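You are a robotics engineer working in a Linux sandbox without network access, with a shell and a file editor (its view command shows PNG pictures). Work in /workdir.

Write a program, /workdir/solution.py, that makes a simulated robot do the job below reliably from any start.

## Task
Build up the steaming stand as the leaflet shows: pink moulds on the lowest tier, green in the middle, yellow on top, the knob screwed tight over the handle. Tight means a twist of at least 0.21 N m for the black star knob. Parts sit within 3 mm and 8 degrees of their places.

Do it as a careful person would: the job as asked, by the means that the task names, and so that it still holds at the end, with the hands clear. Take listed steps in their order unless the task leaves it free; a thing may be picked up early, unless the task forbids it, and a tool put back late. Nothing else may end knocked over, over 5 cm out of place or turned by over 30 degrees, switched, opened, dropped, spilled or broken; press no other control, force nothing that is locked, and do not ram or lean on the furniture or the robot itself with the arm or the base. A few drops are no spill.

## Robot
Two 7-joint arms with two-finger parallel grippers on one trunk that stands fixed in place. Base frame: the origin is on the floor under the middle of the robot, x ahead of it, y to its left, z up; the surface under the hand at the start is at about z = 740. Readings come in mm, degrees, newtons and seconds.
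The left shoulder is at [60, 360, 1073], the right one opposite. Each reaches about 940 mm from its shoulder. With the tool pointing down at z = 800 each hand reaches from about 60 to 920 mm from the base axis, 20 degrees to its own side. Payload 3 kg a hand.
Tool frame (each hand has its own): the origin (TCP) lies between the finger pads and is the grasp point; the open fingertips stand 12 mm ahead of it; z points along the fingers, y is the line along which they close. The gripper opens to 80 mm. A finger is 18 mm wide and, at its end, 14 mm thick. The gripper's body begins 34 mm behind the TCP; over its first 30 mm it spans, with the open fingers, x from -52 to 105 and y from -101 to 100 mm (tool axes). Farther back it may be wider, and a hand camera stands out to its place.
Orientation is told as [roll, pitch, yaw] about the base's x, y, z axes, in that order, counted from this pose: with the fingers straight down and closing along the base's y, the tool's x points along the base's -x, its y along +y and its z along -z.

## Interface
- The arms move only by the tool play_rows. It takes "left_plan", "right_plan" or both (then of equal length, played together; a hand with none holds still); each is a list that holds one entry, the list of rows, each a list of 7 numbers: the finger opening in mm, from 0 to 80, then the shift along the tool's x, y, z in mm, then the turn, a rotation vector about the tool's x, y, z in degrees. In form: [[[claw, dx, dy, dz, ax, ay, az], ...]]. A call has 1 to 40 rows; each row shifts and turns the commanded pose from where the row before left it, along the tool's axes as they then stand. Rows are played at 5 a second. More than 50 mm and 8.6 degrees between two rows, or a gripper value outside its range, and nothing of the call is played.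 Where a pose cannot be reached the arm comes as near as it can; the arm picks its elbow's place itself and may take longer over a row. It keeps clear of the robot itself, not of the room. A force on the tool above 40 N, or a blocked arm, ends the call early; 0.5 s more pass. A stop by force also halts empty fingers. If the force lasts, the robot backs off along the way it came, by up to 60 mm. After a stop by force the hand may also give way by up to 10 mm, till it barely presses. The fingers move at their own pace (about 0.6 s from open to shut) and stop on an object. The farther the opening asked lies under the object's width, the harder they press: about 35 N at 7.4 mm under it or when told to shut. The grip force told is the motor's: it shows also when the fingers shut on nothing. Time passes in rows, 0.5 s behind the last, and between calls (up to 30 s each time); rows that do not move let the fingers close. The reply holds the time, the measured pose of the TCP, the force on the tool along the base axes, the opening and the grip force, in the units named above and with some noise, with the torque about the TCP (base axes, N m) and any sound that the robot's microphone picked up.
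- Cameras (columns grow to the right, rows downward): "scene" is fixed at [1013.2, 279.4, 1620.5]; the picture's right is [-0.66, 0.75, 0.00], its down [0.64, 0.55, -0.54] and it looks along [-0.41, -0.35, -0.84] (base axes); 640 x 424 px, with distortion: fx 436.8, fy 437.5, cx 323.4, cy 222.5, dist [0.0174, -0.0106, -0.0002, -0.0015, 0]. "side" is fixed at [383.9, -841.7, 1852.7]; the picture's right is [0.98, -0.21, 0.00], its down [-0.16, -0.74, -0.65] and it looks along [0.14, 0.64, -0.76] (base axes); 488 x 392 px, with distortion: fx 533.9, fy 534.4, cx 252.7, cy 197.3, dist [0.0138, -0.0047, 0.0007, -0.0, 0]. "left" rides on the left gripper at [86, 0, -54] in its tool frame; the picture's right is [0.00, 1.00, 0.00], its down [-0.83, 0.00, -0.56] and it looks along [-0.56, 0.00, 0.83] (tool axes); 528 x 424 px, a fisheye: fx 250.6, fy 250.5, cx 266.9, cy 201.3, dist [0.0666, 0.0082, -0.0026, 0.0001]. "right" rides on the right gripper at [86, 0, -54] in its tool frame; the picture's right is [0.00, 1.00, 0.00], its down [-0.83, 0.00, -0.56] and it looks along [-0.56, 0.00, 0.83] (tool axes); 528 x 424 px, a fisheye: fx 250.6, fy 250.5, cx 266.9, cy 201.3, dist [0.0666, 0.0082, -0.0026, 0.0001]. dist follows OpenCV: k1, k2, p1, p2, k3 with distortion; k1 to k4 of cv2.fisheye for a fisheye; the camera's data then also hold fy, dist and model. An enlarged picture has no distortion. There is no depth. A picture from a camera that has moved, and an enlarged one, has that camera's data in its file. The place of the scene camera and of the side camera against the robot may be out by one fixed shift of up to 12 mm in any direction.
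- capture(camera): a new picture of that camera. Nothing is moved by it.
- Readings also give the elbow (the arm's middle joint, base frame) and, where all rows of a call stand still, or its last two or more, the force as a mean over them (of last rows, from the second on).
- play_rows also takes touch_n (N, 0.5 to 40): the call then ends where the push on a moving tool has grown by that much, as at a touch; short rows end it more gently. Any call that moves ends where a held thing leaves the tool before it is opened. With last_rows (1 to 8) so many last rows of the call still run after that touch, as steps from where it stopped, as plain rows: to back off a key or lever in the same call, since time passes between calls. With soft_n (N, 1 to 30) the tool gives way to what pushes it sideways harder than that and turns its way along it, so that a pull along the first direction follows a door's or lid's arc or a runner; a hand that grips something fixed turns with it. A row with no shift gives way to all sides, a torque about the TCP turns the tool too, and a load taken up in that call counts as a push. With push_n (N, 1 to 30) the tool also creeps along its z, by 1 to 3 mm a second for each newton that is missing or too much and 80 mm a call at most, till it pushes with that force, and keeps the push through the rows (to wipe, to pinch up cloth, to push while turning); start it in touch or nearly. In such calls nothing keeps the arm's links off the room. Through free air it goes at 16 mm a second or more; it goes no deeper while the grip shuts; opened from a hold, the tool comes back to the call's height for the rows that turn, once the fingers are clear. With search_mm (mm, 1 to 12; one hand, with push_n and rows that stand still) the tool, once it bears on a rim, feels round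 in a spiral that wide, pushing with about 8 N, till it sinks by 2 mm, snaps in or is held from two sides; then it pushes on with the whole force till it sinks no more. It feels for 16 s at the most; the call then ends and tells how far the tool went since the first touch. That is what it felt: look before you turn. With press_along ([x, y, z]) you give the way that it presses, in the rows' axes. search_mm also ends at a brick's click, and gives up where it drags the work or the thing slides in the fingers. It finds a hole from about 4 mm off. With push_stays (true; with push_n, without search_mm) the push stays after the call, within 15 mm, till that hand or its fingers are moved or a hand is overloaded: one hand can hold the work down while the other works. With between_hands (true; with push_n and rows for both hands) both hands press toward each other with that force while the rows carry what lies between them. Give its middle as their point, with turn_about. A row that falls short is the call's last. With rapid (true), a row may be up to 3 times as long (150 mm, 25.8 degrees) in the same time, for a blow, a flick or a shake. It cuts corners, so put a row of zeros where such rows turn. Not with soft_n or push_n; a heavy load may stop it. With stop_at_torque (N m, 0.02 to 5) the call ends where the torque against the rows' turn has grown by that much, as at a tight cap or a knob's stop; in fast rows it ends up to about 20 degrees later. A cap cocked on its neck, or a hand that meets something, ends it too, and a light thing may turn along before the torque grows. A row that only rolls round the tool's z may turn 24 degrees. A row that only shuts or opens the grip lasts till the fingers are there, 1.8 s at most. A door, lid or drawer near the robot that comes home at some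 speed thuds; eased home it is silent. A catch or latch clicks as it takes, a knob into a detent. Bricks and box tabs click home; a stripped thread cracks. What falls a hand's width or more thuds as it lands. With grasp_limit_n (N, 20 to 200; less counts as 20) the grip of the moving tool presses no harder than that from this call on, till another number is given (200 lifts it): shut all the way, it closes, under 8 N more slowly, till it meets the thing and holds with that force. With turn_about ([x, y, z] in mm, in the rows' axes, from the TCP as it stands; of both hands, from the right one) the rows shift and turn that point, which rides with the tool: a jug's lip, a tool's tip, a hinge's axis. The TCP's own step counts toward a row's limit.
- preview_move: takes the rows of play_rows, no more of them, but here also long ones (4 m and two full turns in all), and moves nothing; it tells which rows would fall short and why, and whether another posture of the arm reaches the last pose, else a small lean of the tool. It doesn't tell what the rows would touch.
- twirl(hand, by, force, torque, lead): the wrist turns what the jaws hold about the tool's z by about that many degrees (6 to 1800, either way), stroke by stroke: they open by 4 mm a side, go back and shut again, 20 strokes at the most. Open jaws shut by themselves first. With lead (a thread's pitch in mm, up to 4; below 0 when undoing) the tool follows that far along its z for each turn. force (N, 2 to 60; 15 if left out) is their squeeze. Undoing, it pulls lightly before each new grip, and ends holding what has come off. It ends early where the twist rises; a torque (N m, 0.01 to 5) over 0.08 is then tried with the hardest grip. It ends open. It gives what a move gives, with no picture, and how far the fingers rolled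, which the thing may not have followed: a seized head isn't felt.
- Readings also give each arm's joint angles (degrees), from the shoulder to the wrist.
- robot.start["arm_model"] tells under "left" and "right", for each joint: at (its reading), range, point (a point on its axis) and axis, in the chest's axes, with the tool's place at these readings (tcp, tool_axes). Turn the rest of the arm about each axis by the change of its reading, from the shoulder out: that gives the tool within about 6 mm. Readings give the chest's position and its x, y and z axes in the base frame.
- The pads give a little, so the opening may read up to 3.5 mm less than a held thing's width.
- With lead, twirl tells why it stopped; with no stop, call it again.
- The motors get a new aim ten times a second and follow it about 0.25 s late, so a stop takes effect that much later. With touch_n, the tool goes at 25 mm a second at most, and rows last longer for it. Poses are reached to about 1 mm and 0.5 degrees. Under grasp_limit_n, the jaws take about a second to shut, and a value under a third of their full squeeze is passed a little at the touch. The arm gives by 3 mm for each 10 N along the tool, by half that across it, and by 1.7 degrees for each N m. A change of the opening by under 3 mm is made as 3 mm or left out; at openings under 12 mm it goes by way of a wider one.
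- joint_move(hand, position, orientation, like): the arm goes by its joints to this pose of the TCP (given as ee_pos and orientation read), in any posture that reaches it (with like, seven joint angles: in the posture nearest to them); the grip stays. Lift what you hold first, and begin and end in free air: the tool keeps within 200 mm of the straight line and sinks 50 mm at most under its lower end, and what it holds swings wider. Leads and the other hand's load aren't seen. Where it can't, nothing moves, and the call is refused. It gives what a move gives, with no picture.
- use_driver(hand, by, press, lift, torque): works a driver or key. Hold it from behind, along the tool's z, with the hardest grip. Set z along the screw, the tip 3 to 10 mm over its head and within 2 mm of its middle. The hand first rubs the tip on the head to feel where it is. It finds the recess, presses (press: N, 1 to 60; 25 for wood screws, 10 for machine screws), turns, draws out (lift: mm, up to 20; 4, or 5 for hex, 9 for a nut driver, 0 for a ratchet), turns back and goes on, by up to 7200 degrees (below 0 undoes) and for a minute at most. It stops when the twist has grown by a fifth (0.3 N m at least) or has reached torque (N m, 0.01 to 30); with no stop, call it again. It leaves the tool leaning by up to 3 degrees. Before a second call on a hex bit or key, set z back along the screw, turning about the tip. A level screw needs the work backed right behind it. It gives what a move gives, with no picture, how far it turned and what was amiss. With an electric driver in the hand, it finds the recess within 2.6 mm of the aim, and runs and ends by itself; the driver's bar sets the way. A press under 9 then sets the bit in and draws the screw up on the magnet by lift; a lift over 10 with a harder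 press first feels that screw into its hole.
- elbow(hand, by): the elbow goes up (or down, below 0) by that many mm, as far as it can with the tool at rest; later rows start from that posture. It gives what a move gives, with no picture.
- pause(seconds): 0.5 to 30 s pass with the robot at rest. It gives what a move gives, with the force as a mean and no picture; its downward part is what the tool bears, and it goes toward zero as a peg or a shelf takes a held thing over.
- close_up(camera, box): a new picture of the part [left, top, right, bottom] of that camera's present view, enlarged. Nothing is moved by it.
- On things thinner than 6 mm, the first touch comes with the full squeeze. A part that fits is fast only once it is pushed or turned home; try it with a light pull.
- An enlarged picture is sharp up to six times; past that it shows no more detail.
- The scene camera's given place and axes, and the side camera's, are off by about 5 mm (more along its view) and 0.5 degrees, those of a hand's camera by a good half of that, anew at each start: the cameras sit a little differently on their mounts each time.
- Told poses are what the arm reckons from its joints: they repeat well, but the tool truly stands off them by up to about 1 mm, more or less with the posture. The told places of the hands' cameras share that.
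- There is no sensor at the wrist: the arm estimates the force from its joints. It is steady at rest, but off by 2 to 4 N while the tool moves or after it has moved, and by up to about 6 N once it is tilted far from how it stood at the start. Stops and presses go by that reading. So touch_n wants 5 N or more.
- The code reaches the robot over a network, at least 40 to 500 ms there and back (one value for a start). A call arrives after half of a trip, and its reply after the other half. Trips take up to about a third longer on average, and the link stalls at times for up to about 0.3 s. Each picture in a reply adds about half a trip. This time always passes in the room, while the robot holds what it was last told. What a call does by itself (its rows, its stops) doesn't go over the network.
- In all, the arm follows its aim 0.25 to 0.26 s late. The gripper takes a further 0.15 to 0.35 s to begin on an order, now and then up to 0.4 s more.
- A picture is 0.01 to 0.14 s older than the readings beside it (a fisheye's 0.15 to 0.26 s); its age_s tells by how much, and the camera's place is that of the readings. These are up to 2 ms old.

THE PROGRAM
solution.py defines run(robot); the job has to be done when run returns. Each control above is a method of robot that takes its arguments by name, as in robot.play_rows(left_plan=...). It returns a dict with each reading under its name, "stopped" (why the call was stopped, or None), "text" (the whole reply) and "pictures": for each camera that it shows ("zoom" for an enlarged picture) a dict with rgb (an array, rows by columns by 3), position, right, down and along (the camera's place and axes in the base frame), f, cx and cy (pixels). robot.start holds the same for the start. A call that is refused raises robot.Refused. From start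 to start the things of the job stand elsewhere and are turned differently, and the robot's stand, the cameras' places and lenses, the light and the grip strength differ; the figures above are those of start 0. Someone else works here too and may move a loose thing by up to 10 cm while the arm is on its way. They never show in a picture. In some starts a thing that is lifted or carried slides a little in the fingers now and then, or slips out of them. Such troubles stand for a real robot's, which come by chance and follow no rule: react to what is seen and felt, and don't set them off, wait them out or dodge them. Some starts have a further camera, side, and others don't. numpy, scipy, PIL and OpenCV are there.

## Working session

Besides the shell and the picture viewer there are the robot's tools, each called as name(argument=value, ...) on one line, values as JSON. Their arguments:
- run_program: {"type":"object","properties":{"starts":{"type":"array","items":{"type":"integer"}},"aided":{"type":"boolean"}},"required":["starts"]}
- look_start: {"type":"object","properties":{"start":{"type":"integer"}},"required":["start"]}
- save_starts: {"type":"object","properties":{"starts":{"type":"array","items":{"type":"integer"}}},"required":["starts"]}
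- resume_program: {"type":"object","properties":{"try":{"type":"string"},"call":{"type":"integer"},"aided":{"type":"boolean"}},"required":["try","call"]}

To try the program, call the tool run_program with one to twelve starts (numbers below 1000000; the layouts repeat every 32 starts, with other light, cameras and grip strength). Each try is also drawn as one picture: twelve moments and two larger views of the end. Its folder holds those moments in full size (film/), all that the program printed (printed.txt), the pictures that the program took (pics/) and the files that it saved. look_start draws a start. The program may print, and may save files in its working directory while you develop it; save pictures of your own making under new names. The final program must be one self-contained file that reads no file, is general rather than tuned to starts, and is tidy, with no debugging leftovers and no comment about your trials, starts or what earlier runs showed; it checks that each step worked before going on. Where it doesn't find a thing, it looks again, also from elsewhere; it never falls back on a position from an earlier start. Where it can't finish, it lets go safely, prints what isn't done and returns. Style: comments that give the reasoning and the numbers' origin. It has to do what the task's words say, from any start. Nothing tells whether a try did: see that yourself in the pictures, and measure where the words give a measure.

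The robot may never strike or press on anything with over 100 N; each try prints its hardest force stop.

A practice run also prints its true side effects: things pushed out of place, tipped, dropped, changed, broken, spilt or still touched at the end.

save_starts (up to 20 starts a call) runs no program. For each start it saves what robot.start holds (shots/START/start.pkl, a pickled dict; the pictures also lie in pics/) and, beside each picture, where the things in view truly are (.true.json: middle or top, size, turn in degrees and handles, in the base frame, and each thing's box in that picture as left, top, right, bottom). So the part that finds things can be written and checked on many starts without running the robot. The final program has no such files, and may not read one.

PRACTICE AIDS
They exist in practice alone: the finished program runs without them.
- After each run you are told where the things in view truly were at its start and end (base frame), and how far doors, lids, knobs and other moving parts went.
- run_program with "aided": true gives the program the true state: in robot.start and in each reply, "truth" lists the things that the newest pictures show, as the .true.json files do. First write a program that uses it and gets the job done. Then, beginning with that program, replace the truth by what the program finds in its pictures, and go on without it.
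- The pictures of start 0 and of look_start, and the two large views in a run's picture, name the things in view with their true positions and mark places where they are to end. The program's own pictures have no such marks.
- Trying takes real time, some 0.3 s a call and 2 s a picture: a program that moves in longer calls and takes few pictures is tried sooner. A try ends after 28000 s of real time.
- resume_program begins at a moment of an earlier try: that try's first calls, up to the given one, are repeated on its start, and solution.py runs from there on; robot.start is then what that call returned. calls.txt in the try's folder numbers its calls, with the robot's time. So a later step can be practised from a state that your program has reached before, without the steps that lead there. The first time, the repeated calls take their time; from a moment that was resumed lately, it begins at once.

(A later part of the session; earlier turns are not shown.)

```bash
cd /workdir; cat dev/src/10_parts.py dev/src/20_motion.py
```

```text
"""Builds up the steaming stand in the leaflet's order.

Four pink moulds, a tier, four green moulds, a tier, four yellow moulds, the handle, the knob.
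Every part is found in the hand cameras' pictures, looked at again just before it is gripped,
measured in the fingers just before it is set down, and checked once it is let go.
Units are mm, degrees and newtons; places are in the robot's base frame.
"""
from dataclasses import dataclass, field, replace

import cv2
import numpy as np
from scipy.optimize import least_squares, linear_sum_assignment
from scipy.spatial.transform import Rotation

# ---------------------------------------------------------------------------------------------
# The parts. Sizes are measured from enlarged pictures; heights count from a part's underside.
# ---------------------------------------------------------------------------------------------
TABLE = 740.0
WORKSPACE = ((240, -620), (970, 620))  # the corners of the part of the table that the hands can work on
COLOURS = ("pink", "green", "yellow")  # lowest tier first

MOULD_R, MOULD_H, MOULD_FOOT = 27.0, 26.0, 9.0  # the foot hangs through the ring
RING_IN, RING_OUT, RING_H = 22.9, 31.0, 3.0
RINGS = 40.0 * np.array([[1, 1], [-1, 1], [-1, -1], [1, -1]])  # on the square post's diagonals
SEATS = np.c_[RINGS, np.full(4, RING_H - MOULD_FOOT)]  # of the moulds on a tier
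HUB_R, HUB_H, HOLE = 11.0, 46.0, 11.2
FOOT_R, FOOT_H, LOWEST_TIER = 70.0, 12.0, 28.0  # the lowest tier is fixed to the stand
POST, POST_TOP, STUD_R, STUD_TOP, PITCH = 10.0, 179.0, 4.0, 195.0, 1.25
HANDLE_L, HANDLE_W, HANDLE_H, HANDLE_R = 110.0, 17.7, 13.4, 12.8
KNOB_R, KNOB_H, KNOB_LOBES, KNOB_COLLAR = 16.0, 19.9, 8, 6.7
THREAD = 7.6  # the knob sinks over the stud by itself, all but this last part of its way


def turn(x=0.0, y=0.0, z=0.0):
    """The rotation matrix of a rotation vector in degrees."""
    return Rotation.from_rotvec([x, y, z], degrees=True).as_matrix()


def wrap(angle, period=360.0):
    return (angle + period / 2) % period - period / 2


def circle(radius, z, count, centre=(0.0, 0.0)):
    angle = np.arange(count) * 2 * np.pi / count
    return np.stack([centre[0] + radius * np.cos(angle), centre[1] + radius * np.sin(angle),
                     np.full(count, float(z))], -1)


@dataclass(eq=False)
class Thing:
    """A part: its kind, the middle of its underside and its axes (columns)."""
    kind: str
    at: np.ndarray
    axes: np.ndarray = field(default_factory=lambda: np.eye(3))
    colour: str = ""

    @property
    def name(self):
        return f"{self.colour} {self.kind}".strip()

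    @property
    def yaw(self):
        return np.degrees(np.arctan2(self.axes[1, 0], self.axes[0, 0]))

    @property
    def lean(self):
        return np.degrees(np.arccos(np.clip(self.axes[2, 2], -1, 1)))

    def points(self, local):
        return self.at + np.asarray(local, float) @ self.axes.T

    def moved(self, at=None, axes=None):
        return replace(self, at=self.at if at is None else np.array(at, float),
                       axes=self.axes if axes is None else axes)

    def cylinders(self):
        """The part as upright cylinders, rows of x, y, radius, bottom, top."""
        local = np.array(SOLIDS[self.kind])
        low = self.points(np.c_[local[:, :2], local[:, 3]])
        high = self.points(np.c_[local[:, :2], local[:, 4]])
        rise = local[:, 2] * np.sin(np.radians(self.lean))
        return np.c_[(low + high)[:, :2] / 2, local[:, 2],
                     np.minimum(low, high)[:, 2] - rise, np.maximum(low, high)[:, 2] + rise]


SOLIDS = {
    "mould": [(0, 0, MOULD_R, MOULD_FOOT, MOULD_H), (0, 0, RING_IN - 1, 0, MOULD_FOOT)],
    "tier": [(0, 0, HUB_R, 0, HUB_H)] + [(x, y, RING_OUT, 0, RING_H) for x, y in RINGS],
    "post": [(0, 0, FOOT_R, 0, FOOT_H), (0, 0, POST / 2 ** 0.5, 0, POST_TOP), (0, 0, STUD_R, 0, STUD_TOP)],
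    "handle": [(x, 0, HANDLE_R, 0, HANDLE_H) for x in (-46, -30, -15, 0, 15, 30, 46)],
    "knob": [(0, 0, KNOB_R, 0, KNOB_H)],
}


# ---------------------------------------------------------------------------------------------
# The hand and the arm. A pose is [x, y, z, yaw, tilt]: yaw is the bearing of the tool's x (the
# camera's side), counted on through full turns; tilt leans the fingertips toward that bearing,
# so that the camera rises. The fingers always close along a level line.
# ---------------------------------------------------------------------------------------------
def tool_axes(pose):
    yaw, tilt = np.radians(pose[..., 3]), np.radians(pose[..., 4])
    c, s, ct, st = np.cos(yaw), np.sin(yaw), np.cos(tilt), np.sin(tilt)
    return np.stack([np.stack([c * ct, s * ct, st], -1), np.stack([s, -c, 0 * c], -1),
                     np.stack([c * st, s * st, -ct], -1)], -1)


def raised(pose, height):
    return pose + np.array([0, 0, height, 0, 0])


def still(count):
    return np.zeros((count, 6))


def rolls(angle, step=22.5):
    """The rows that roll the tool about its z, clockwise as seen from behind it."""
    count = int(abs(angle) / step) + 1
    return np.tile([0, 0, 0, 0, 0, angle / count], (count, 1))


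def hand_boxes(opening):
    """The hand as boxes in tool axes, each [lowest corner, highest corner]."""
    half = opening / 2
    boxes = [[(-20, -101, -50), (20, 101, -34)],    # face of the palm
             [(-26, -101, -112), (26, 101, -50)],   # rest of the palm
             [(-52, -20, -84), (-26, 20, -46)],     # box on its back
             [(76, -15, -88), (110, 15, -48)],      # camera
             [(26, -10, -98), (80, 10, -70)],       # its bracket
             [(-28, -92, -160), (28, 92, -112)]]    # the last link's grip
    # A finger is 14 mm thick at the pad and flares to 25 mm at the palm.
    for width, thick, back, front in ((9, 14, -6, 12), (10, 20, -18, -6), (12, 26, -34, -18)):
        boxes.append([(-width, half, back), (width, half + thick, front)])
        boxes.append([(-width, -half - thick, back), (width, -half, front)])
    return np.array(boxes, float)


def hand_skin(opening):
    """Points on the hand's boxes, so close together that the post cannot pass between them."""
    skin = []
    for low, high in hand_boxes(opening):
        spacing = np.where(high - low > 100, 13.0, 17.0)
        ticks = [np.linspace(a, b, int(np.ceil((b - a) / s)) + 1) for a, b, s in zip(low, high, spacing)]
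        grid = np.stack(np.meshgrid(*ticks), -1).reshape(-1, 3)
        skin.append(grid[((grid == low) | (grid == high)).any(1)])
    return np.vstack(skin)


class Linkage:
    """The arm's kinematics, for many postures at once."""

    def __init__(self, model, chest):
        self.home = np.array(model["at"])
        self.range = np.array(model["range"])
        self.pivots = np.array(model["point"]) + chest
        self.spins = np.array(model["axis"]) / np.linalg.norm(model["axis"], axis=1, keepdims=True)
        self.tcp = np.array(model["tcp"]) + chest
        self.inward = -np.sign(self.pivots[0, 1] * self.spins[5, 1])
        self.axes = Rotation.from_matrix(np.array(model["tool_axes"]).T).as_matrix()

    def forward(self, joints):
        rotation, shift = np.tile(np.eye(3), (len(joints), 1, 1)), np.zeros((len(joints), 3))
        pivots, spins = [], []
        for pivot, spin, angle in zip(self.pivots, self.spins, np.radians(joints - self.home).T):
            pivots.append(rotation @ pivot + shift)
            spins.append(rotation @ spin)
            cross = np.cross(np.eye(3), spin)
            rotation = rotation @ (np.eye(3) + np.sin(angle)[:, None, None] * cross
                                   + (1 - np.cos(angle))[:, None, None] * (cross @ cross))
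            shift = pivots[-1] - rotation @ pivot
        return rotation @ self.tcp + shift, rotation @ self.axes, np.stack(pivots, 1), np.stack(spins, 1)

    def step(self, joints, poses):
        """One step toward the poses with the least joint motion, which is how the arm itself moves."""
        tcp, axes, pivots, spins = self.forward(joints)
        jacobian = np.concatenate([np.cross(spins, tcp[:, None] - pivots) / 1000, spins], 2)
        twist = np.cross(axes, tool_axes(poses), axis=1).sum(2) / 2
        error = np.c_[(poses[:, :3] - tcp) / 1000, twist]
        weights = np.linalg.solve(jacobian.transpose(0, 2, 1) @ jacobian + 1e-4 * np.eye(6), error[..., None])
        return joints + np.degrees(jacobian @ weights)[..., 0].clip(-40, 40)

    def follow(self, joints, paths):
        """The postures along each path of poses, and each path's least distance to a joint's limit."""
        joints = np.tile(joints, (len(paths), 1))
        postures, slack = [], np.full(len(paths), np.inf)
        for poses in paths.transpose(1, 0, 2):
            joints = self.step(self.step(joints, poses), poses)
            postures.append(joints)
            room = np.minimum(joints - self.range[:, 0], self.range[:, 1] - joints).min(1)
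            # The elbow is straight at 27 degrees, where the arm stalls; at a wrist bend of 0 the
            # forearm would have to spin.
            slack = np.minimum.reduce([slack, room, joints[:, 3] - 35, joints[:, 5] + 3])
        missed = np.linalg.norm(self.forward(joints)[0] - paths[:, -1, :3], axis=1) > 3
        return np.stack(postures, 1), np.where(missed, -np.inf, slack)

    def balls(self, joints):
        """The wrist and the forearm as balls: middles and radii, with 10 mm to spare."""
        tcp, axes, pivots, spins = self.forward(joints)
        elbow, wrist, across = pivots[:, 3], pivots[:, 5], spins[:, 5]
        balls = [(tcp - back * axes[:, :, 2], radius) for back, radius in ((140, 46), (175, 54), (215, 58))]
        # The forearm meets the wrist in a bow that reaches 125 mm toward the robot's middle.
        bow = ((0, 0, 60), (0, 40, 58), (0, 80, 58), (0.15, 85, 54), (0.3, 85, 54), (0.45, 55, 65),
               (0.6, 15, 75), (0.8, 0, 75), (1, 0, 80))
        balls += [(wrist + share * (elbow - wrist) + side * self.inward * across, radius)
                  for share, side, radius in bow]
        return np.stack([middle for middle, _ in balls], 1), np.array([radius for _, radius in balls], float)


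def clearance(points, radii, cylinders):
    """For each set of balls, the least gap to the cylinders, taken as solid down to the table."""
    points, gap = points.astype(np.float32), np.full(len(points), np.inf)
    for x, y, radius, _, top in cylinders.astype(np.float32):
        out = np.sqrt((points[..., 0] - x) ** 2 + (points[..., 1] - y) ** 2) - radius
        up = points[..., 2] - top
        distance = np.sqrt(out.clip(0) ** 2 + up.clip(0) ** 2) + np.maximum(out, up).clip(None, 0)
        gap = np.minimum(gap, (distance - radii).min(1))
    return gap


class Blocked(Exception):
    """A step did not go as planned; the parts have to be looked at anew."""


class Hand:
    """One arm: where it is, how it moves, and what its camera sees."""
    MARGIN = 3.0   # least gap between the hand and a part
    SLACK = 6.0    # least distance to a joint's limit, twice the error of the predicted posture

    def __init__(self, robot, side):
        self.robot, self.side = robot, side
        self.sign = 1.0 if side == "left" else -1.0
        self.arm = Linkage(robot.start["arm_model"][side], np.array(robot.start["chest position"]))
        self.claw = 80.0
        self.held = None          # the held part, in tool axes
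        self.mount = np.zeros(6)  # how the camera truly sits, against its told place
        self.bias = 0.0           # by how much the arm tells its place too high
        self.read(robot.start)
        self.home = self.pose.copy()
        self.lens = robot.start["pictures"][side]
        self.eye = self.axes.T @ (self.lens["position"] - self.pose[:3])
        self.eye_axes = self.axes.T @ np.stack([self.lens[k] for k in ("right", "down", "along")], 1)
        # Most of the first picture's upper half is bare table.
        self.brown = np.median(chroma(self.lens["rgb"])[30:260, 90:-90], axis=(0, 1))
        self.rest = np.array([380.0, 500.0 * self.sign, 1050.0, 180.0, 0.0])

    def read(self, reply):
        self.joints = np.array(reply[f"{self.side}_joint angles"])
        self.width = reply[f"{self.side}_gripper_width"]
        self.force = np.array(reply[f"{self.side}_force"])
        self.twist = reply[f"{self.side}_moment"][2]
        turned = Rotation.from_euler("xyz", reply[f"{self.side}_orientation"], degrees=True)
        self.axes = turned.as_matrix() @ np.diag([-1.0, 1.0, -1.0])
        # The last joint tells in which full turn the yaw lies.
        about = 180 + self.arm.spins[6, 2] * (self.joints[6] - self.arm.home[6])
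        yaw = np.degrees(np.arctan2(self.axes[0, 1], -self.axes[1, 1]))
        tilt = np.degrees(np.arctan2(self.axes[2, 0], -self.axes[2, 2]))
        self.pose = np.r_[reply[f"{self.side}_ee_pos"], about + wrap(yaw - about), tilt]
        self.pose[2] -= self.bias

    def play(self, rows, **options):
        """Plays the rows; returns why they were stopped, or None."""
        for first in range(0, len(rows), 40):
            plan = [[self.claw, *map(float, row)] for row in rows[first:first + 40]]
            reply = self.robot.play_rows(**{f"{self.side}_plan": [plan]}, **options)
            self.read(reply)
            # No part is thinner than 17 mm.
            if self.held and ("left the tool" in (reply["stopped"] or "") or self.width < 10):
                name, self.held = self.held.name, None
                raise Blocked(f"the {name} slipped out of the fingers")
            if reply["stopped"]:
                return reply["stopped"]
        return None

    def move(self, *goals, step=45.0, **options):
        """Goes straight from pose to pose, with a still row at each, so that no corner is cut."""
        poses = [self.pose]
        for goal in goals:
            change = goal - poses[-1]
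            count = max(np.linalg.norm(change[:3]) / step, np.hypot(*change[3:]) / 8, 0.1)
            poses += [*np.linspace(poses[-1], goal, int(np.ceil(count)) + 1)[1:], goal]
        poses = np.array(poses)
        axes = tool_axes(poses)
        axes[0] = self.axes
        back = axes[:-1].transpose(0, 2, 1)
        shifts = (back @ np.diff(poses[:, :3], axis=0)[..., None])[..., 0]
        turns = Rotation.from_matrix(back @ axes[1:]).as_rotvec(degrees=True)
        return self.play(np.c_[shifts, turns], **options)

    def ease(self):
        """Ends a push, which would otherwise plunge the hand as soon as the fingers open."""
        self.play(still(6), push_n=1, press_along=self.down)

    @property
    def down(self):
        return [float(-x) for x in self.axes[2]]

    def mean_twist(self, **options):
        """The torque against 16 degrees of clockwise roll. One reading is off by 0.1 N m, anew after each move."""
        readings = []
        for _ in range(8):
            self.play(rolls(2), **options)
            readings.append(self.twist)
        return np.mean(readings)

    def roll_room(self):
        """How far the last joint can turn the upright tool: clockwise and counter-clockwise, from above."""
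        room = np.abs(self.arm.range[6] - self.joints[6])
        return room if self.arm.spins[6, 2] > 0 else room[::-1]

    def grip(self, opening):
        self.claw = float(opening)
        self.play(still(1))
        self.play(still(1))

    def carried(self, pose=None):
        """The held part in the base frame, now or with the hand at that pose."""
        at, axes = (self.pose[:3], self.axes) if pose is None else (pose[:3], tool_axes(pose))
        return self.held.moved(at + axes @ self.held.at, axes @ self.held.axes)

    def hold(self, thing):
        self.held = thing.moved(self.axes.T @ (thing.at - self.pose[:3]), self.axes.T @ thing.axes)

    def poses_for(self, held, place, period):
        """The poses that bring a part, held so, upright to that place, in any of its turns by period."""
        tilt = np.degrees(np.arctan2(held.axes[0, 2], -held.axes[2, 2]))
        twist = held.moved(axes=tool_axes(np.array([0, 0, 0, 0, tilt])) @ held.axes).yaw
        yaws = place.yaw - twist + period * np.arange(-720 // period, 900 // period)
        yaws = yaws[np.abs(yaws - (180 - 75 * self.sign)) <= 200]  # the last joint's range, and the arm's swing
        poses = np.c_[np.zeros((len(yaws), 3)), yaws, np.full(len(yaws), tilt)]
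        poses[:, :3] = place.at - tool_axes(poses) @ held.at
        return poses

    def nearest(self, poses):
        return poses[np.abs(poses[:, 3] - self.pose[3]).argmin()]

    def gaps(self, poses, postures, skin, obstacles):
        """The least gap of hand and arm to the obstacles, for each pose."""
        points = poses[:, None, :3] + skin @ tool_axes(poses).transpose(0, 2, 1)
        balls, radii = self.arm.balls(postures)
        low, high = points.min((0, 1)), points.max((0, 1))
        beside = np.maximum(low[:2] - obstacles[:, :2], obstacles[:, :2] - high[:2]).clip(0)
        near = (np.hypot(*beside.T) < obstacles[:, 2] + 20) & (obstacles[:, 4] > low[2] - 20)
        return np.minimum.reduce([clearance(points, 0.0, obstacles[near]), clearance(balls, radii, obstacles),
                                  (balls[..., 2] - radii).min(1) - TABLE,
                                  points[:, skin[:, 2] < -20, 2].min(1) - TABLE])

    def yaws(self, step=15.0):
        """The yaws that the last joint's range allows, give or take the arm's own bearing."""
        return 180 - self.sign * np.arange(-120, 271, step)

    def rate(self, poses, opening, obstacles):
        """A mark for each pose, higher with more room around the hand and in the joints; -inf if unfit."""
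        paths = np.linspace(self.home, poses, 13, axis=1)[:, 1:]
        postures, slack = self.arm.follow(self.arm.home, paths)
        marks, fit = np.full(len(poses), -np.inf), slack > self.SLACK + 2
        if fit.any():
            # The fingertips are meant to come close to what the part stands on.
            tips = (poses[:, 2] - 12 * np.cos(np.radians(poses[:, 4])) - 9 * np.sin(np.radians(poses[:, 4]))).min()
            gap = self.gaps(poses[fit], postures[fit, -1], hand_skin(opening), obstacles[obstacles[:, 4] > tips + 2])
            marks[fit] = np.where(gap > self.MARGIN, gap.clip(None, 12) + 0.4 * slack[fit].clip(None, 25), -np.inf)
        return marks

    def route(self, goal, then, obstacles):
        """A free way to the goal, as up, across and down, from which the arm can go on to `then`; or None."""
        skin = hand_skin(max(self.width, self.claw))
        if self.held:
            outline = [circle(r, z, 12, (x, y)) for x, y, r, z, _ in SOLIDS[self.held.kind]]
            skin = np.vstack([skin, self.held.points(np.vstack(outline))])
        lowest = min(self.pose[2], goal[2])
        heights = np.unique(np.r_[lowest, max(self.pose[2], goal[2]), np.arange(810, 1081, 30)].clip(lowest))
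        # A long turn may need the arm to draw in on the way, and an empty hand to stand up.
        height, inward = (a.ravel() for a in np.meshgrid(heights, (0.0, 0.15, 0.3, 0.45)))
        ways = np.tile([self.pose, (self.pose + goal) / 2, goal], (len(height), 1, 1))
        ways[:, 1, :2] += inward[:, None] * (self.arm.pivots[0, :2] - ways[:, 1, :2])
        ways[:, 1, 4] *= 1 if self.held else 1 - 2 * inward
        ways[..., 2] = np.maximum(ways[..., 2], height[:, None])
        change = np.abs(np.diff(ways, axis=1))
        count = int(max(np.linalg.norm(change[..., :2], axis=2).max() / 20, change[..., 3:].max() / 8)) + 2
        across = np.concatenate([np.linspace(ways[:, k], ways[:, k + 1], count, axis=1) for k in (0, 1)], 1)
        paths = np.concatenate([np.linspace(self.pose, ways[:, 0], 6, axis=1), across,
                                np.linspace(ways[:, 2], goal, 6, axis=1),
                                np.tile(np.linspace(goal, then, 4), (len(ways), 1, 1))], 1)
        postures, slack = self.arm.follow(self.joints, paths)
        least = min(self.SLACK, self.arm.follow(self.joints, self.pose[None, None])[1][0] - 2)
        # Low and straight is best, as long as the joints have room.
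        for k in np.argsort(0.02 * height + 12 * inward - slack.clip(None, 22)):
            if slack[k] > least:
                gaps = self.gaps(across[k], postures[k, 6:-10], skin, obstacles)
                # On the way 15 mm are kept; near its ends no more than the ends themselves leave.
                edge = np.minimum(np.arange(len(gaps)), np.arange(len(gaps))[::-1])
                if (gaps > np.where(edge < 2, self.MARGIN, 15.0)).all():
                    straight = abs(ways[k, 1] - ways[k, [0, 2]].mean(0)).max() < 1
                    return [*ways[k, ::2 if straight else 1], goal]
        return None

    def travel(self, way):
        stopped = self.move(*[pose for pose, last in zip(way, [self.pose] + way) if np.abs(pose - last).max() > 0.05])
        if stopped:
            raise Blocked(f"the {self.side} arm was stopped on its way: {stopped}")

    def go(self, poses, marks, obstacles, then=None):
        """Travels to the best of the marked poses that has a free way; False if none has."""
        for k in np.argsort(-marks)[:20]:
            way = np.isfinite(marks[k]) and self.route(poses[k], (poses if then is None else then)[k], obstacles)
            if way:
                self.travel(way)
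                return True
        return False

    def face(self, point, distance, obstacles, yaw, tilt):
        """Brings the camera to look at the point, from about that distance and with about that yaw and tilt."""
        poses = np.array([[0, 0, 0, y, t] for t in (0, 15, 25, 35, 45) for y in self.yaws(20)], float)
        # 25 degrees off the tool's z is the middle of the view that the fingers leave free.
        sight = np.array([-np.sin(np.radians(25)), 0, np.cos(np.radians(25))])
        poses[:, :3] = point - tool_axes(poses) @ (self.eye + distance * sight)
        marks = self.rate(poses, 80, obstacles) - 0.15 * abs(poses[:, 3] - yaw) - 0.4 * abs(poses[:, 4] - tilt)
        return self.go(poses, marks, obstacles)

    def look(self, points=None):
        """A picture of the hand's camera; with points, an enlarged one of the part that holds them."""
        if points is None:
            return View(self.robot.capture(camera=self.side)["pictures"][self.side], self)
        lens = View(self.lens, self)
        lens.told = self.pose[:3] + self.axes @ self.eye, self.axes @ self.eye_axes
        pixels = lens.project(points)
        middle, half = (pixels.min(0) + pixels.max(0)) / 2, max(np.ptp(pixels, axis=0).max() / 2 + 6, 44)
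        size = np.array(lens.rgb.shape[1::-1])
        low = (middle - half).clip(0, size - 40)
        box = [*map(int, low), *map(int, (middle + half).clip(low + 40, size))]
        return View(self.robot.close_up(camera=self.side, box=box)["pictures"]["zoom"], self)
```

```bash
cd /workdir; cat dev/src/30_vision.py
```

```text
# ---------------------------------------------------------------------------------------------
# Seeing. Colour tells roughly where a part may be; its outline, laid over the picture's edges,
# tells whether it is there and exactly how it stands.
# ---------------------------------------------------------------------------------------------
# A part's outline is rows of: point, direction of the edge, outward normal of the wall at that
# edge, and when the edge shows clearly: always, with the wall turned away, with it facing us, or
# with the line of sight grazing it.
ALWAYS, AWAY, FACING, GRAZING = range(4)


def loop(points, shows, hollow=False):
    """The outline rows of a closed level curve that runs counter-clockwise."""
    along = np.roll(points, -1, 0) - np.roll(points, 1, 0)
    along /= np.linalg.norm(along, axis=1, keepdims=True)
    return np.c_[points, along, np.cross(along, [0, 0, -1 if hollow else 1]), np.full(len(points), shows)]


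def line(start, end, count, outward=(0, 0, 0), shows=ALWAYS):
    along = np.subtract(end, start) / np.linalg.norm(np.subtract(end, start))
    return np.c_[np.linspace(start, end, count), np.tile([*along, *outward, shows], (count, 1))]


def around(rows, count):
    """The rows, repeated evenly round the part's axis."""
    spins = [turn(z=360 * k / count).T for k in range(count)]
    return np.vstack([np.c_[rows[:, :3] @ s, rows[:, 3:6] @ s, rows[:, 6:9] @ s, rows[:, 9]] for s in spins])


def wall(radius, bottom, top, count):
    """The sides of an upright cylinder."""
    return around(line((radius, 0, bottom + 1), (radius, 0, top - 1), count, (1, 0, 0), GRAZING), 60)


def square(width, z, count):
    return around(line((width / 2, -0.38 * width, z), (width / 2, 0.38 * width, z), count), 4)


def star(radius, z):
    """The knob's lobed outline, with a lobe along x; the valleys lie 7 % deeper."""
    points = circle(radius, z, 64)
    points[:, :2] *= 0.965 + 0.035 * np.cos(np.arange(64) * 2 * np.pi * KNOB_LOBES / 64)[:, None]
    return points


def outlines():
    # A ring is so thin that its upper and lower edges blur together where its wall is in sight.
    ring = np.vstack([loop(circle(RING_OUT, RING_H, 48, RINGS[0]), AWAY),
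                      loop(circle(RING_IN, RING_H, 48, RINGS[0]), AWAY, hollow=True)])
    # The bar's edges are rounded, so that its outline runs 2 mm inside its faces.
    bar = [line((16, y, z), (51, y, z), 12, (0, np.sign(y), 0), shows) for y in (-HANDLE_W / 2, HANDLE_W / 2)
           for z, shows in ((HANDLE_H - 2, AWAY), (2, FACING))]
    bar += [line((HANDLE_L / 2, -6, z), (HANDLE_L / 2, 6, z), 8, (1, 0, 0), shows)
            for z, shows in ((HANDLE_H - 2, AWAY), (2, FACING))]
    return {
        "mould": np.vstack([loop(circle(MOULD_R, MOULD_H, 72), AWAY), loop(circle(MOULD_R, MOULD_FOOT, 72), FACING),
                            wall(MOULD_R, MOULD_FOOT, MOULD_H, 7)]),
        "tier": np.vstack([around(ring[np.hypot(*ring[:, :2].T) > 27], 4), square(HOLE, HUB_H, 6),
                           loop(circle(HUB_R, HUB_H - 1, 24), AWAY)]),
        "post": np.vstack([loop(circle(STUD_R - 0.9, STUD_TOP, 32), ALWAYS), square(POST, POST_TOP, 8),
                           loop(circle(STUD_R, STUD_TOP - 1, 32), AWAY)]),
        "handle": np.vstack([around(np.vstack(bar), 2), square(HOLE - 0.3, HANDLE_H, 6),
                             loop(circle(HANDLE_R, HANDLE_H, 24), ALWAYS)]),
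        "knob": np.vstack([loop(star(KNOB_R - 2, KNOB_H), ALWAYS), loop(star(KNOB_R, KNOB_H - 2.2), ALWAYS),
                           loop(star(KNOB_R, KNOB_COLLAR), FACING), loop(circle(STUD_R, KNOB_H, 24), ALWAYS)]),
    }


OUTLINES = outlines()


def chroma(rgb):
    """Red against green, and yellow against blue: logarithms of ratios, which shadows leave alone."""
    tone = np.log(cv2.GaussianBlur(rgb.astype(np.float32), (0, 0), 0.8) + 6)
    return np.dstack([tone[..., 0] - tone[..., 1], tone[..., :2].mean(2) - tone[..., 2]])


def sample(image, pixels):
    pixels = pixels.astype(np.float32)
    return cv2.remap(image, pixels[..., 0], pixels[..., 1], cv2.INTER_LINEAR, borderMode=cv2.BORDER_REPLICATE)


def level_grid(low, high, z, step):
    x, y = np.meshgrid(*[np.arange(a, b + 1e-6, step) for a, b in zip(low, high)], indexing="ij")
    return np.dstack([x, y, np.full_like(x, z)])


class View:
    """A picture of a hand's camera, with the hand as it stood."""
    # Each material's bearing in the plane of chroma(), seen from the table's brown: middle and
    # half width. The steel parts and the black knob are both grey.
    HUES = {"pink": (-35, 32), "green": (172, 24), "yellow": (96, 24), "grey": (235, 24), "wood": (22, 38)}

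    def __init__(self, picture, hand):
        self.picture, self.hand, self.rgb = picture, hand, picture["rgb"]
        self.told = (picture["position"] - np.array([0, 0, hand.bias]),
                     np.stack([picture[k] for k in ("right", "down", "along")], 1))
        self.tool = hand.pose[:3].copy(), hand.axes.copy(), hand.width
        tone = np.log(cv2.GaussianBlur(self.rgb.astype(np.float32), (0, 0), 1.0) + 12)
        # Parts differ from their background more surely in colour than in brightness.
        self.tone = 2 * tone - tone.mean(2, keepdims=True)
        self.slopes = np.gradient(self.tone, axis=(1, 0))
        tint = chroma(self.rgb) - hand.brown
        self.strength = ((np.hypot(tint[..., 0], tint[..., 1]) - 0.07) / 0.07).clip(0, 1)
        self.hue = np.degrees(np.arctan2(tint[..., 1], tint[..., 0]))
        # The noodles' coils look like a mould's rim, so edges inside a mould's colour do not count.
        brush = cv2.getStructuringElement(cv2.MORPH_ELLIPSE, (5, 5))
        self.noodles = np.max([cv2.erode(cv2.dilate(self.cover(c), brush), brush, iterations=4) for c in COLOURS], 0)

    def camera(self, mount=None):
        mount = self.hand.mount if mount is None else mount
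        return self.told[0] + self.told[1] @ mount[:3], self.told[1] @ turn(*mount[3:])

    @property
    def eye(self):
        return self.camera()[0]

    def project(self, points, mount=None):
        eye, axes = self.camera(mount)
        local = (points - eye) @ axes
        picture, off = self.picture, np.hypot(local[..., 0], local[..., 1]) + 1e-9
        if picture.get("model") == "fisheye":
            angle = np.arctan2(off, local[..., 2])
            scale = angle * np.polyval([*picture["dist"][::-1], 1], angle ** 2) / off
        else:
            scale = 1 / local[..., 2].clip(1e-3)
        focal = picture["f"], picture.get("fy", picture["f"])
        return local[..., :2] * scale[..., None] * focal + (picture["cx"], picture["cy"])

    def shows(self, points, things=()):
        """Which points lie in the picture, hidden neither by the hand nor by the things."""
        eye, axes = self.camera()
        pixels, rays = self.project(points), eye - points
        length = np.linalg.norm(rays, axis=-1)
        seen = (pixels > 4).all(-1) & (pixels < np.array(self.rgb.shape[1::-1]) - 5).all(-1)
        seen &= -rays @ axes[:, 2] > 0.52 * length  # the fisheye's circle ends 60 degrees out
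        at, tool, width = self.tool
        start, inverse = (points - at) @ tool, 1 / (rays @ tool + 1e-9)
        for low, high in hand_boxes(width)[[0, *range(-6, 0)]]:
            enter, leave = (low - start) * inverse, (high - start) * inverse
            seen &= np.minimum(enter, leave).max(-1).clip(0.02) > np.maximum(enter, leave).min(-1)
        for thing in things:
            start, way = (points - thing.at) @ thing.axes, rays @ thing.axes + 1e-9
            # Rings and the stand's foot are so flat that they hide next to nothing.
            for x, y, radius, bottom, top in (row for row in SOLIDS[thing.kind] if row[4] - row[3] > FOOT_H + 1):
                first, last = np.sort([(z - start[..., 2]) / way[..., 2] for z in (bottom, top)], 0).clip(0, 1)
                off, level = start[..., :2] - (x, y), way[..., :2]
                nearest = (-(off * level).sum(-1) / (level ** 2).sum(-1)).clip(first, last)
                through = np.linalg.norm(off + nearest[..., None] * level, axis=-1) < radius - 0.3
                seen &= ~(through & ((last - first) * length > 2))
        return seen

    def cover(self, material):
        """How surely each pixel shows that material, 0 to 1; with None, anything but the table."""
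        if material is None:
            return self.strength
        middle, half = self.HUES[material]
        return (self.strength * ((half - np.abs(wrap(self.hue - middle))) / 8 + 0.5).clip(0, 1)).astype(np.float32)

    def outline(self, things, others=None):
        """The things' edges that show from here: points and directions. With others, hidden ones are left out."""
        rows = [np.c_[t.points(o[:, :3]), o[:, 3:6] @ t.axes.T, o[:, 6:9] @ t.axes.T, o[:, 9]]
                for t in things for o in [OUTLINES[t.kind]]]
        rows = np.vstack(rows)
        rays = self.eye - rows[:, :3]
        facing = (rays * rows[:, 6:9]).sum(1) / np.linalg.norm(rays, axis=1)
        grazing = abs(facing) < 0.053 * np.linalg.norm(np.cross(rays, rows[:, 3:6]), axis=1) / np.linalg.norm(rays, axis=1)
        rows = rows[np.choose(rows[:, 9].astype(int), [True, facing < 0.04, facing > 0.1, grazing])]
        if others is not None:
            # The cylinders that stand for a handle or a knob are too coarse to tell what they hide of it.
            rows = rows[self.shows(rows[:, :3], [*others, *(t for t in things if t.kind not in ("handle", "knob"))])]
        return rows[:, :3], rows[:, 3:6]

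    def edges(self, points, along, reach):
        """Searches across the outline for edges that run like it, up to reach pixels away.

        Returns the points' pixels and normals, and for steps along each normal the offset and
        the weight of an edge (0 where there is none).
        """
        pixels = self.project(points)
        run = self.project(points + 0.05 * along) - pixels
        normals = run[:, ::-1] * (1, -1) / np.linalg.norm(run, axis=1, keepdims=True)
        steps = np.arange(-2 * int(reach) - 3, 2 * int(reach) + 4) / 2
        track = pixels[:, None] + normals[:, None] * steps[:, None]
        dx, dy = (sample(slope, track) for slope in self.slopes)
        nx, ny = normals[:, 0, None, None], normals[:, 1, None, None]
        across, askew = np.linalg.norm(dx * nx + dy * ny, axis=2), np.linalg.norm(dx * ny - dy * nx, axis=2)
        across = cv2.GaussianBlur(across, (5, 1), 1.0)
        before, here, after = across[:, :-2], across[:, 1:-1], across[:, 2:]
        # 0.012 per pixel is about what the pictures' grain reaches.
        peak = (here > before) & (here >= after) & (here > 0.012) & (here > 1.7 * askew[:, 1:-1])
        peak &= sample(self.noodles, track[:, 1:-1]) < 0.5
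        offsets = steps[1:-1] + 0.25 * (after - before) / np.where(peak, 2 * here - before - after, np.inf)
        return pixels, normals, offsets, peak * here / (here + 0.03)


def shifted(things, pivot, shift, spin):
    return [t.moved(pivot + shift + spin @ (t.at - pivot), spin @ t.axes) for t in things]


def sweep(view, things, reach, turns):
    """Slides and turns the things, as one, over the table; returns them where their outline fits best."""
    step, middle = 1.25, things[0].at
    points, _ = view.outline(things)
    z = np.median(points[:, 2])

    def flat(points):
        return (view.eye + (points - view.eye) * ((z - view.eye[2]) / (points[:, 2:] - view.eye[2])))[:, :2]

    size = int(np.linalg.norm(flat(points) - middle[:2], axis=1).max() / step) + 8
    slide = int(reach / step)
    half = (size + slide) * step
    tone = sample(view.tone, view.project(level_grid(middle[:2] - half, middle[:2] + half, z, step)))
    dx, dy = np.gradient(tone, axis=(0, 1))
    # Doubled angles make an edge count the same whichever side is the brighter.
    field = np.dstack([(dx * dx - dy * dy).sum(2), (2 * dx * dy).sum(2)])
    field = cv2.GaussianBlur(field / ((dx * dx + dy * dy).sum(2, keepdims=True) + 0.04 ** 2), (0, 0), 0.8)
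    best = (-np.inf, things)
    for angle in turns:
        turned = shifted(things, middle, 0, turn(z=angle))
        points, along = view.outline(turned)
        run = flat(points + along) - flat(points)
        double = 2 * np.arctan2(run[:, 1], run[:, 0])
        cells = np.round((flat(points) - middle[:2]) / step).astype(int).clip(-size, size) + size
        pattern = np.zeros((2 * size + 1, 2 * size + 1, 2), np.float32)
        np.add.at(pattern, tuple(cells.T), -np.c_[np.cos(double), np.sin(double)] / len(points))
        scores = cv2.matchTemplate(field, pattern, cv2.TM_CCORR)
        if scores.max() > best[0]:
            cell = np.array(np.unravel_index(scores.argmax(), scores.shape))
            best = (scores.max(), shifted(turned, middle, np.r_[(cell - slide) * step, 0], np.eye(3)))
    return best[1]


@dataclass
class Fit:
    """Where the things are, which share of their outline has an edge under it, and how much of it is in sight."""
    things: list
    match: float = 0.0
    sight: float = 0.0
    pairs: tuple = ()  # the matched points in the first thing's axes, their pixels and their normals

    @property
    def thing(self):
        return self.things[0]


def fit(view, things, spread, others=(), bearing=0.0):
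    """Moves the things, as one, onto the picture's edges.

    spread tells how far off they may be: along x, y, z and about x, y, z, with x at that bearing.
    """
    spread, basis, moved = np.array(spread, float) + 1e-3, turn(z=bearing), np.zeros(6)
    trials = np.random.default_rng(0).uniform(-1, 1, (2500, 6))
    trials[0] = 0
    # First a search among many trial poses, which neighbouring edges cannot lead astray; then
    # least squares on the nearest edges.
    for share, scale in ((1, 0), (0.5, 0), (0.25, 0), (0, 3), (0, 2), (0, 1.4), (0, 1), (0, 1)):
        points, along = view.outline(things, others)
        if len(points) < 12:
            return Fit(things)
        pivot = things[0].points(OUTLINES[things[0].kind][:, :3].mean(0))
        ways = [np.tile(axis, (len(points), 1)) for axis in basis.T]
        ways += [np.radians(np.cross(axis, points - pivot)) for axis in basis.T]
        flow = np.stack([view.project(points + 0.1 * way) - view.project(points) for way in ways], -1) * 10 * spread
        reach = min(share * np.abs(flow).sum(2).max() / 1.5, 120) + 2 * scale + 2
        pixels, normals, offsets, weights = view.edges(points, along, reach)
        local = (points - things[0].at) @ things[0].axes
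        gain = (flow * normals[..., None]).sum(1)
        if share:
            moves = share * gain @ trials.T
            blur = max(0.22 * moves.std(), 0.8) * 2
            ramp = np.arange(-int(2 * blur), int(2 * blur) + 1)
            padded = np.pad(weights, ((0, 0), (ramp[-1], ramp[-1])))
            near = np.max([padded[:, k:k + weights.shape[1]] * np.exp(-0.5 * (r / blur) ** 2)
                           for k, r in enumerate(ramp)], 0)
            cells = np.round(2 * moves + weights.shape[1] // 2).astype(int).clip(0, weights.shape[1] - 1)
            scores = np.take_along_axis(near, cells, 1).mean(0) - 0.01 * ((moved + share * trials) ** 2).sum(1)
            change = share * trials[scores.argmax()]
        else:
            nearest = (weights / (1 + (offsets / scale) ** 2)).argmax(1)[:, None]
            offset, weight = (np.take_along_axis(a, nearest, 1)[:, 0] for a in (offsets, weights))
            trust = weight / (1 + (offset / scale) ** 2)
            change = np.linalg.solve(gain.T @ (trust[:, None] * gain) + 4 * np.eye(6),
                                     gain.T @ (trust * offset) - 4 * moved)
        moved += change
        change *= spread
        things = shifted(things, pivot, basis @ change[:3], turn(*basis @ change[3:]))
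    # An edge counts if it lies within a pixel or, in enlarged pictures, within the 0.3 mm that the sizes are good to.
    pixel = np.linalg.norm(pivot - view.eye) / view.picture["f"]
    hit = (weight > 0) & (np.abs(offset) < max(1.0, 0.3 / pixel))
    return Fit(things, hit.mean(), len(points) / len(view.outline(things)[0]),
               (local[hit], (pixels + offset[:, None] * normals)[hit], normals[hit]))


def solve_mount(sightings, height):
    """How a camera truly sits on its hand, from views of one tier at a known height.

    Returns the mount, how much too high the arm tells its own place, and the largest
    disagreement that is left between the views.
    """
    first = sightings[0][1].thing

    def misses(x):
        mount, slips = x[:6], x[10:].reshape(-1, 3)
        # The mount is off by some 4 mm and 0.3 degrees, each told pose by a quarter of a millimetre.
        rows = [mount / (4, 4, 6, 0.3, 0.3, 0.3), [(x[8] - height) / 1.5], slips.ravel() / 0.25]
        for (view, found), slip in zip(sightings, slips):
            local, pixels, normals = found.pairs
            yaw = x[9] + 90 * np.round((found.thing.yaw - x[9]) / 90)
            points = x[6:9] + slip + local @ turn(z=yaw).T
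            rows.append(((view.project(points, mount) - pixels) * normals).sum(1) / 2)
        return np.concatenate(rows)

    x = least_squares(misses, np.r_[np.zeros(6), first.at, first.yaw, np.zeros(3 * len(sightings))]).x
    return x[:6], x[8] - height, np.abs(x[10:]).max()


# How each part is searched for: its material, the height and radius of its patch of colour, how
# much of that patch it fills at least, how far it may lie from the patch's middle, and its turns.
LOOKS = {
    "mould": (None, 20, 24, 0.55, 12, [0]),
    "tier": ("grey", 3, 76, 0.16, 36, range(0, 90, 4)),
    "handle": ("wood", 12, 48, 0.08, 30, range(0, 180, 5)),
    "knob": ("grey", 18, 13, 0.45, 10, range(0, 45, 9)),
}
# The least share of a part's outline that must match. The true part gives 0.7 or more.
SURE = {"mould": 0.45, "tier": 0.58, "handle": 0.55, "knob": 0.55, "post": 0.5}


def patches(view, material, z, radius, fill, known, count):
    """The middles of the best patches of that material on bare table, outside the known things."""
    step = 3.0
    grid = level_grid(view.eye[:2] - 390, view.eye[:2] + 390, z, step)
    rays = view.eye - grid
    # Seen more than 55 degrees from above, parts hide each other and their outlines flatten.
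    free = view.shows(grid, known) & (np.hypot(rays[..., 0], rays[..., 1]) < 1.43 * rays[..., 2])
    cover = sample(view.cover(material), view.project(grid)) * free

    def total(image, reach):
        ticks = np.arange(-int(reach / step), int(reach / step) + 1) * step
        disc = (np.hypot(*np.meshgrid(ticks, ticks)) <= reach).astype(np.float32)
        return cv2.filter2D(image.astype(np.float32), -1, disc, borderType=cv2.BORDER_CONSTANT), disc.sum()

    inside, area = total(cover, radius)
    (near, near_area), (far, far_area) = total(cover, radius + 14), total(cover, radius + 26)
    score, middles = inside / area - 0.7 * (far - near) / (far_area - near_area), []
    score[(grid[..., :2] < WORKSPACE[0]).any(2) | (grid[..., :2] > WORKSPACE[1]).any(2)] = -1
    while len(middles) < count and score.max() > fill:
        middles.append(grid[np.unravel_index(score.argmax(), score.shape)])
        score[np.linalg.norm(grid - middles[-1], axis=2) < 1.3 * radius + 10] = -1
    return middles


def tinted(view, thing, others=()):
    """The share of the thing's top that shows its own colour."""
    rim, _ = view.outline([thing], others)
    if thing.kind == "tier":
        top = thing.points(np.vstack([circle((RING_IN + RING_OUT) / 2, RING_H, 12, ring) for ring in RINGS]))
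    else:
        middle = thing.points([0, 0, OUTLINES[thing.kind][0, 2]])
        top = middle + 0.7 * (rim - middle)
    top = top[view.shows(top, others)]
    cover = view.cover(thing.colour or LOOKS[thing.kind][0])
    return sample(cover, view.project(top)[None]).mean() if len(top) else 0.0


def find_near(view, guess, reach, others=()):
    """The part as it lies within reach of the guess, or None."""
    turns = LOOKS[guess.kind][-1]
    found = fit(view, sweep(view, [guess], reach, turns), (3, 3, 0, 0, 0, 5 * (len(turns) > 1)), others)
    sure = found.sight > 0.45 and found.match > SURE[guess.kind] and tinted(view, found.thing, others) > 0.4
    return found.thing if sure else None


def spot(view, kind, colour, count, known):
    """Up to count parts of that kind and colour that lie upright on the table and are not yet known."""
    material, height, radius, fill, reach, _ = LOOKS[kind]
    found = []
    for middle in patches(view, colour or material, TABLE + height, radius, fill, known, count + 5):
        guess, closer = Thing(kind, np.r_[middle[:2], TABLE], colour=colour), view
        if len(found) == count or overlaps(guess, known + found):
            continue
        if kind in ("handle", "knob"):  # other things look much like these unless they are enlarged
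            closer = view.hand.look(circle(radius + reach, middle[2], 12, middle))
        thing = find_near(closer, guess, reach, known)
        if thing and not overlaps(thing, known + found):
            found.append(thing)
    return found


def overlaps(thing, others):
    """Whether the thing's middle lies within one of the others."""
    return any((np.hypot(*(c[:, :2] - thing.at[:2]).T) < c[:, 2]).any() for c in map(Thing.cylinders, others))
```

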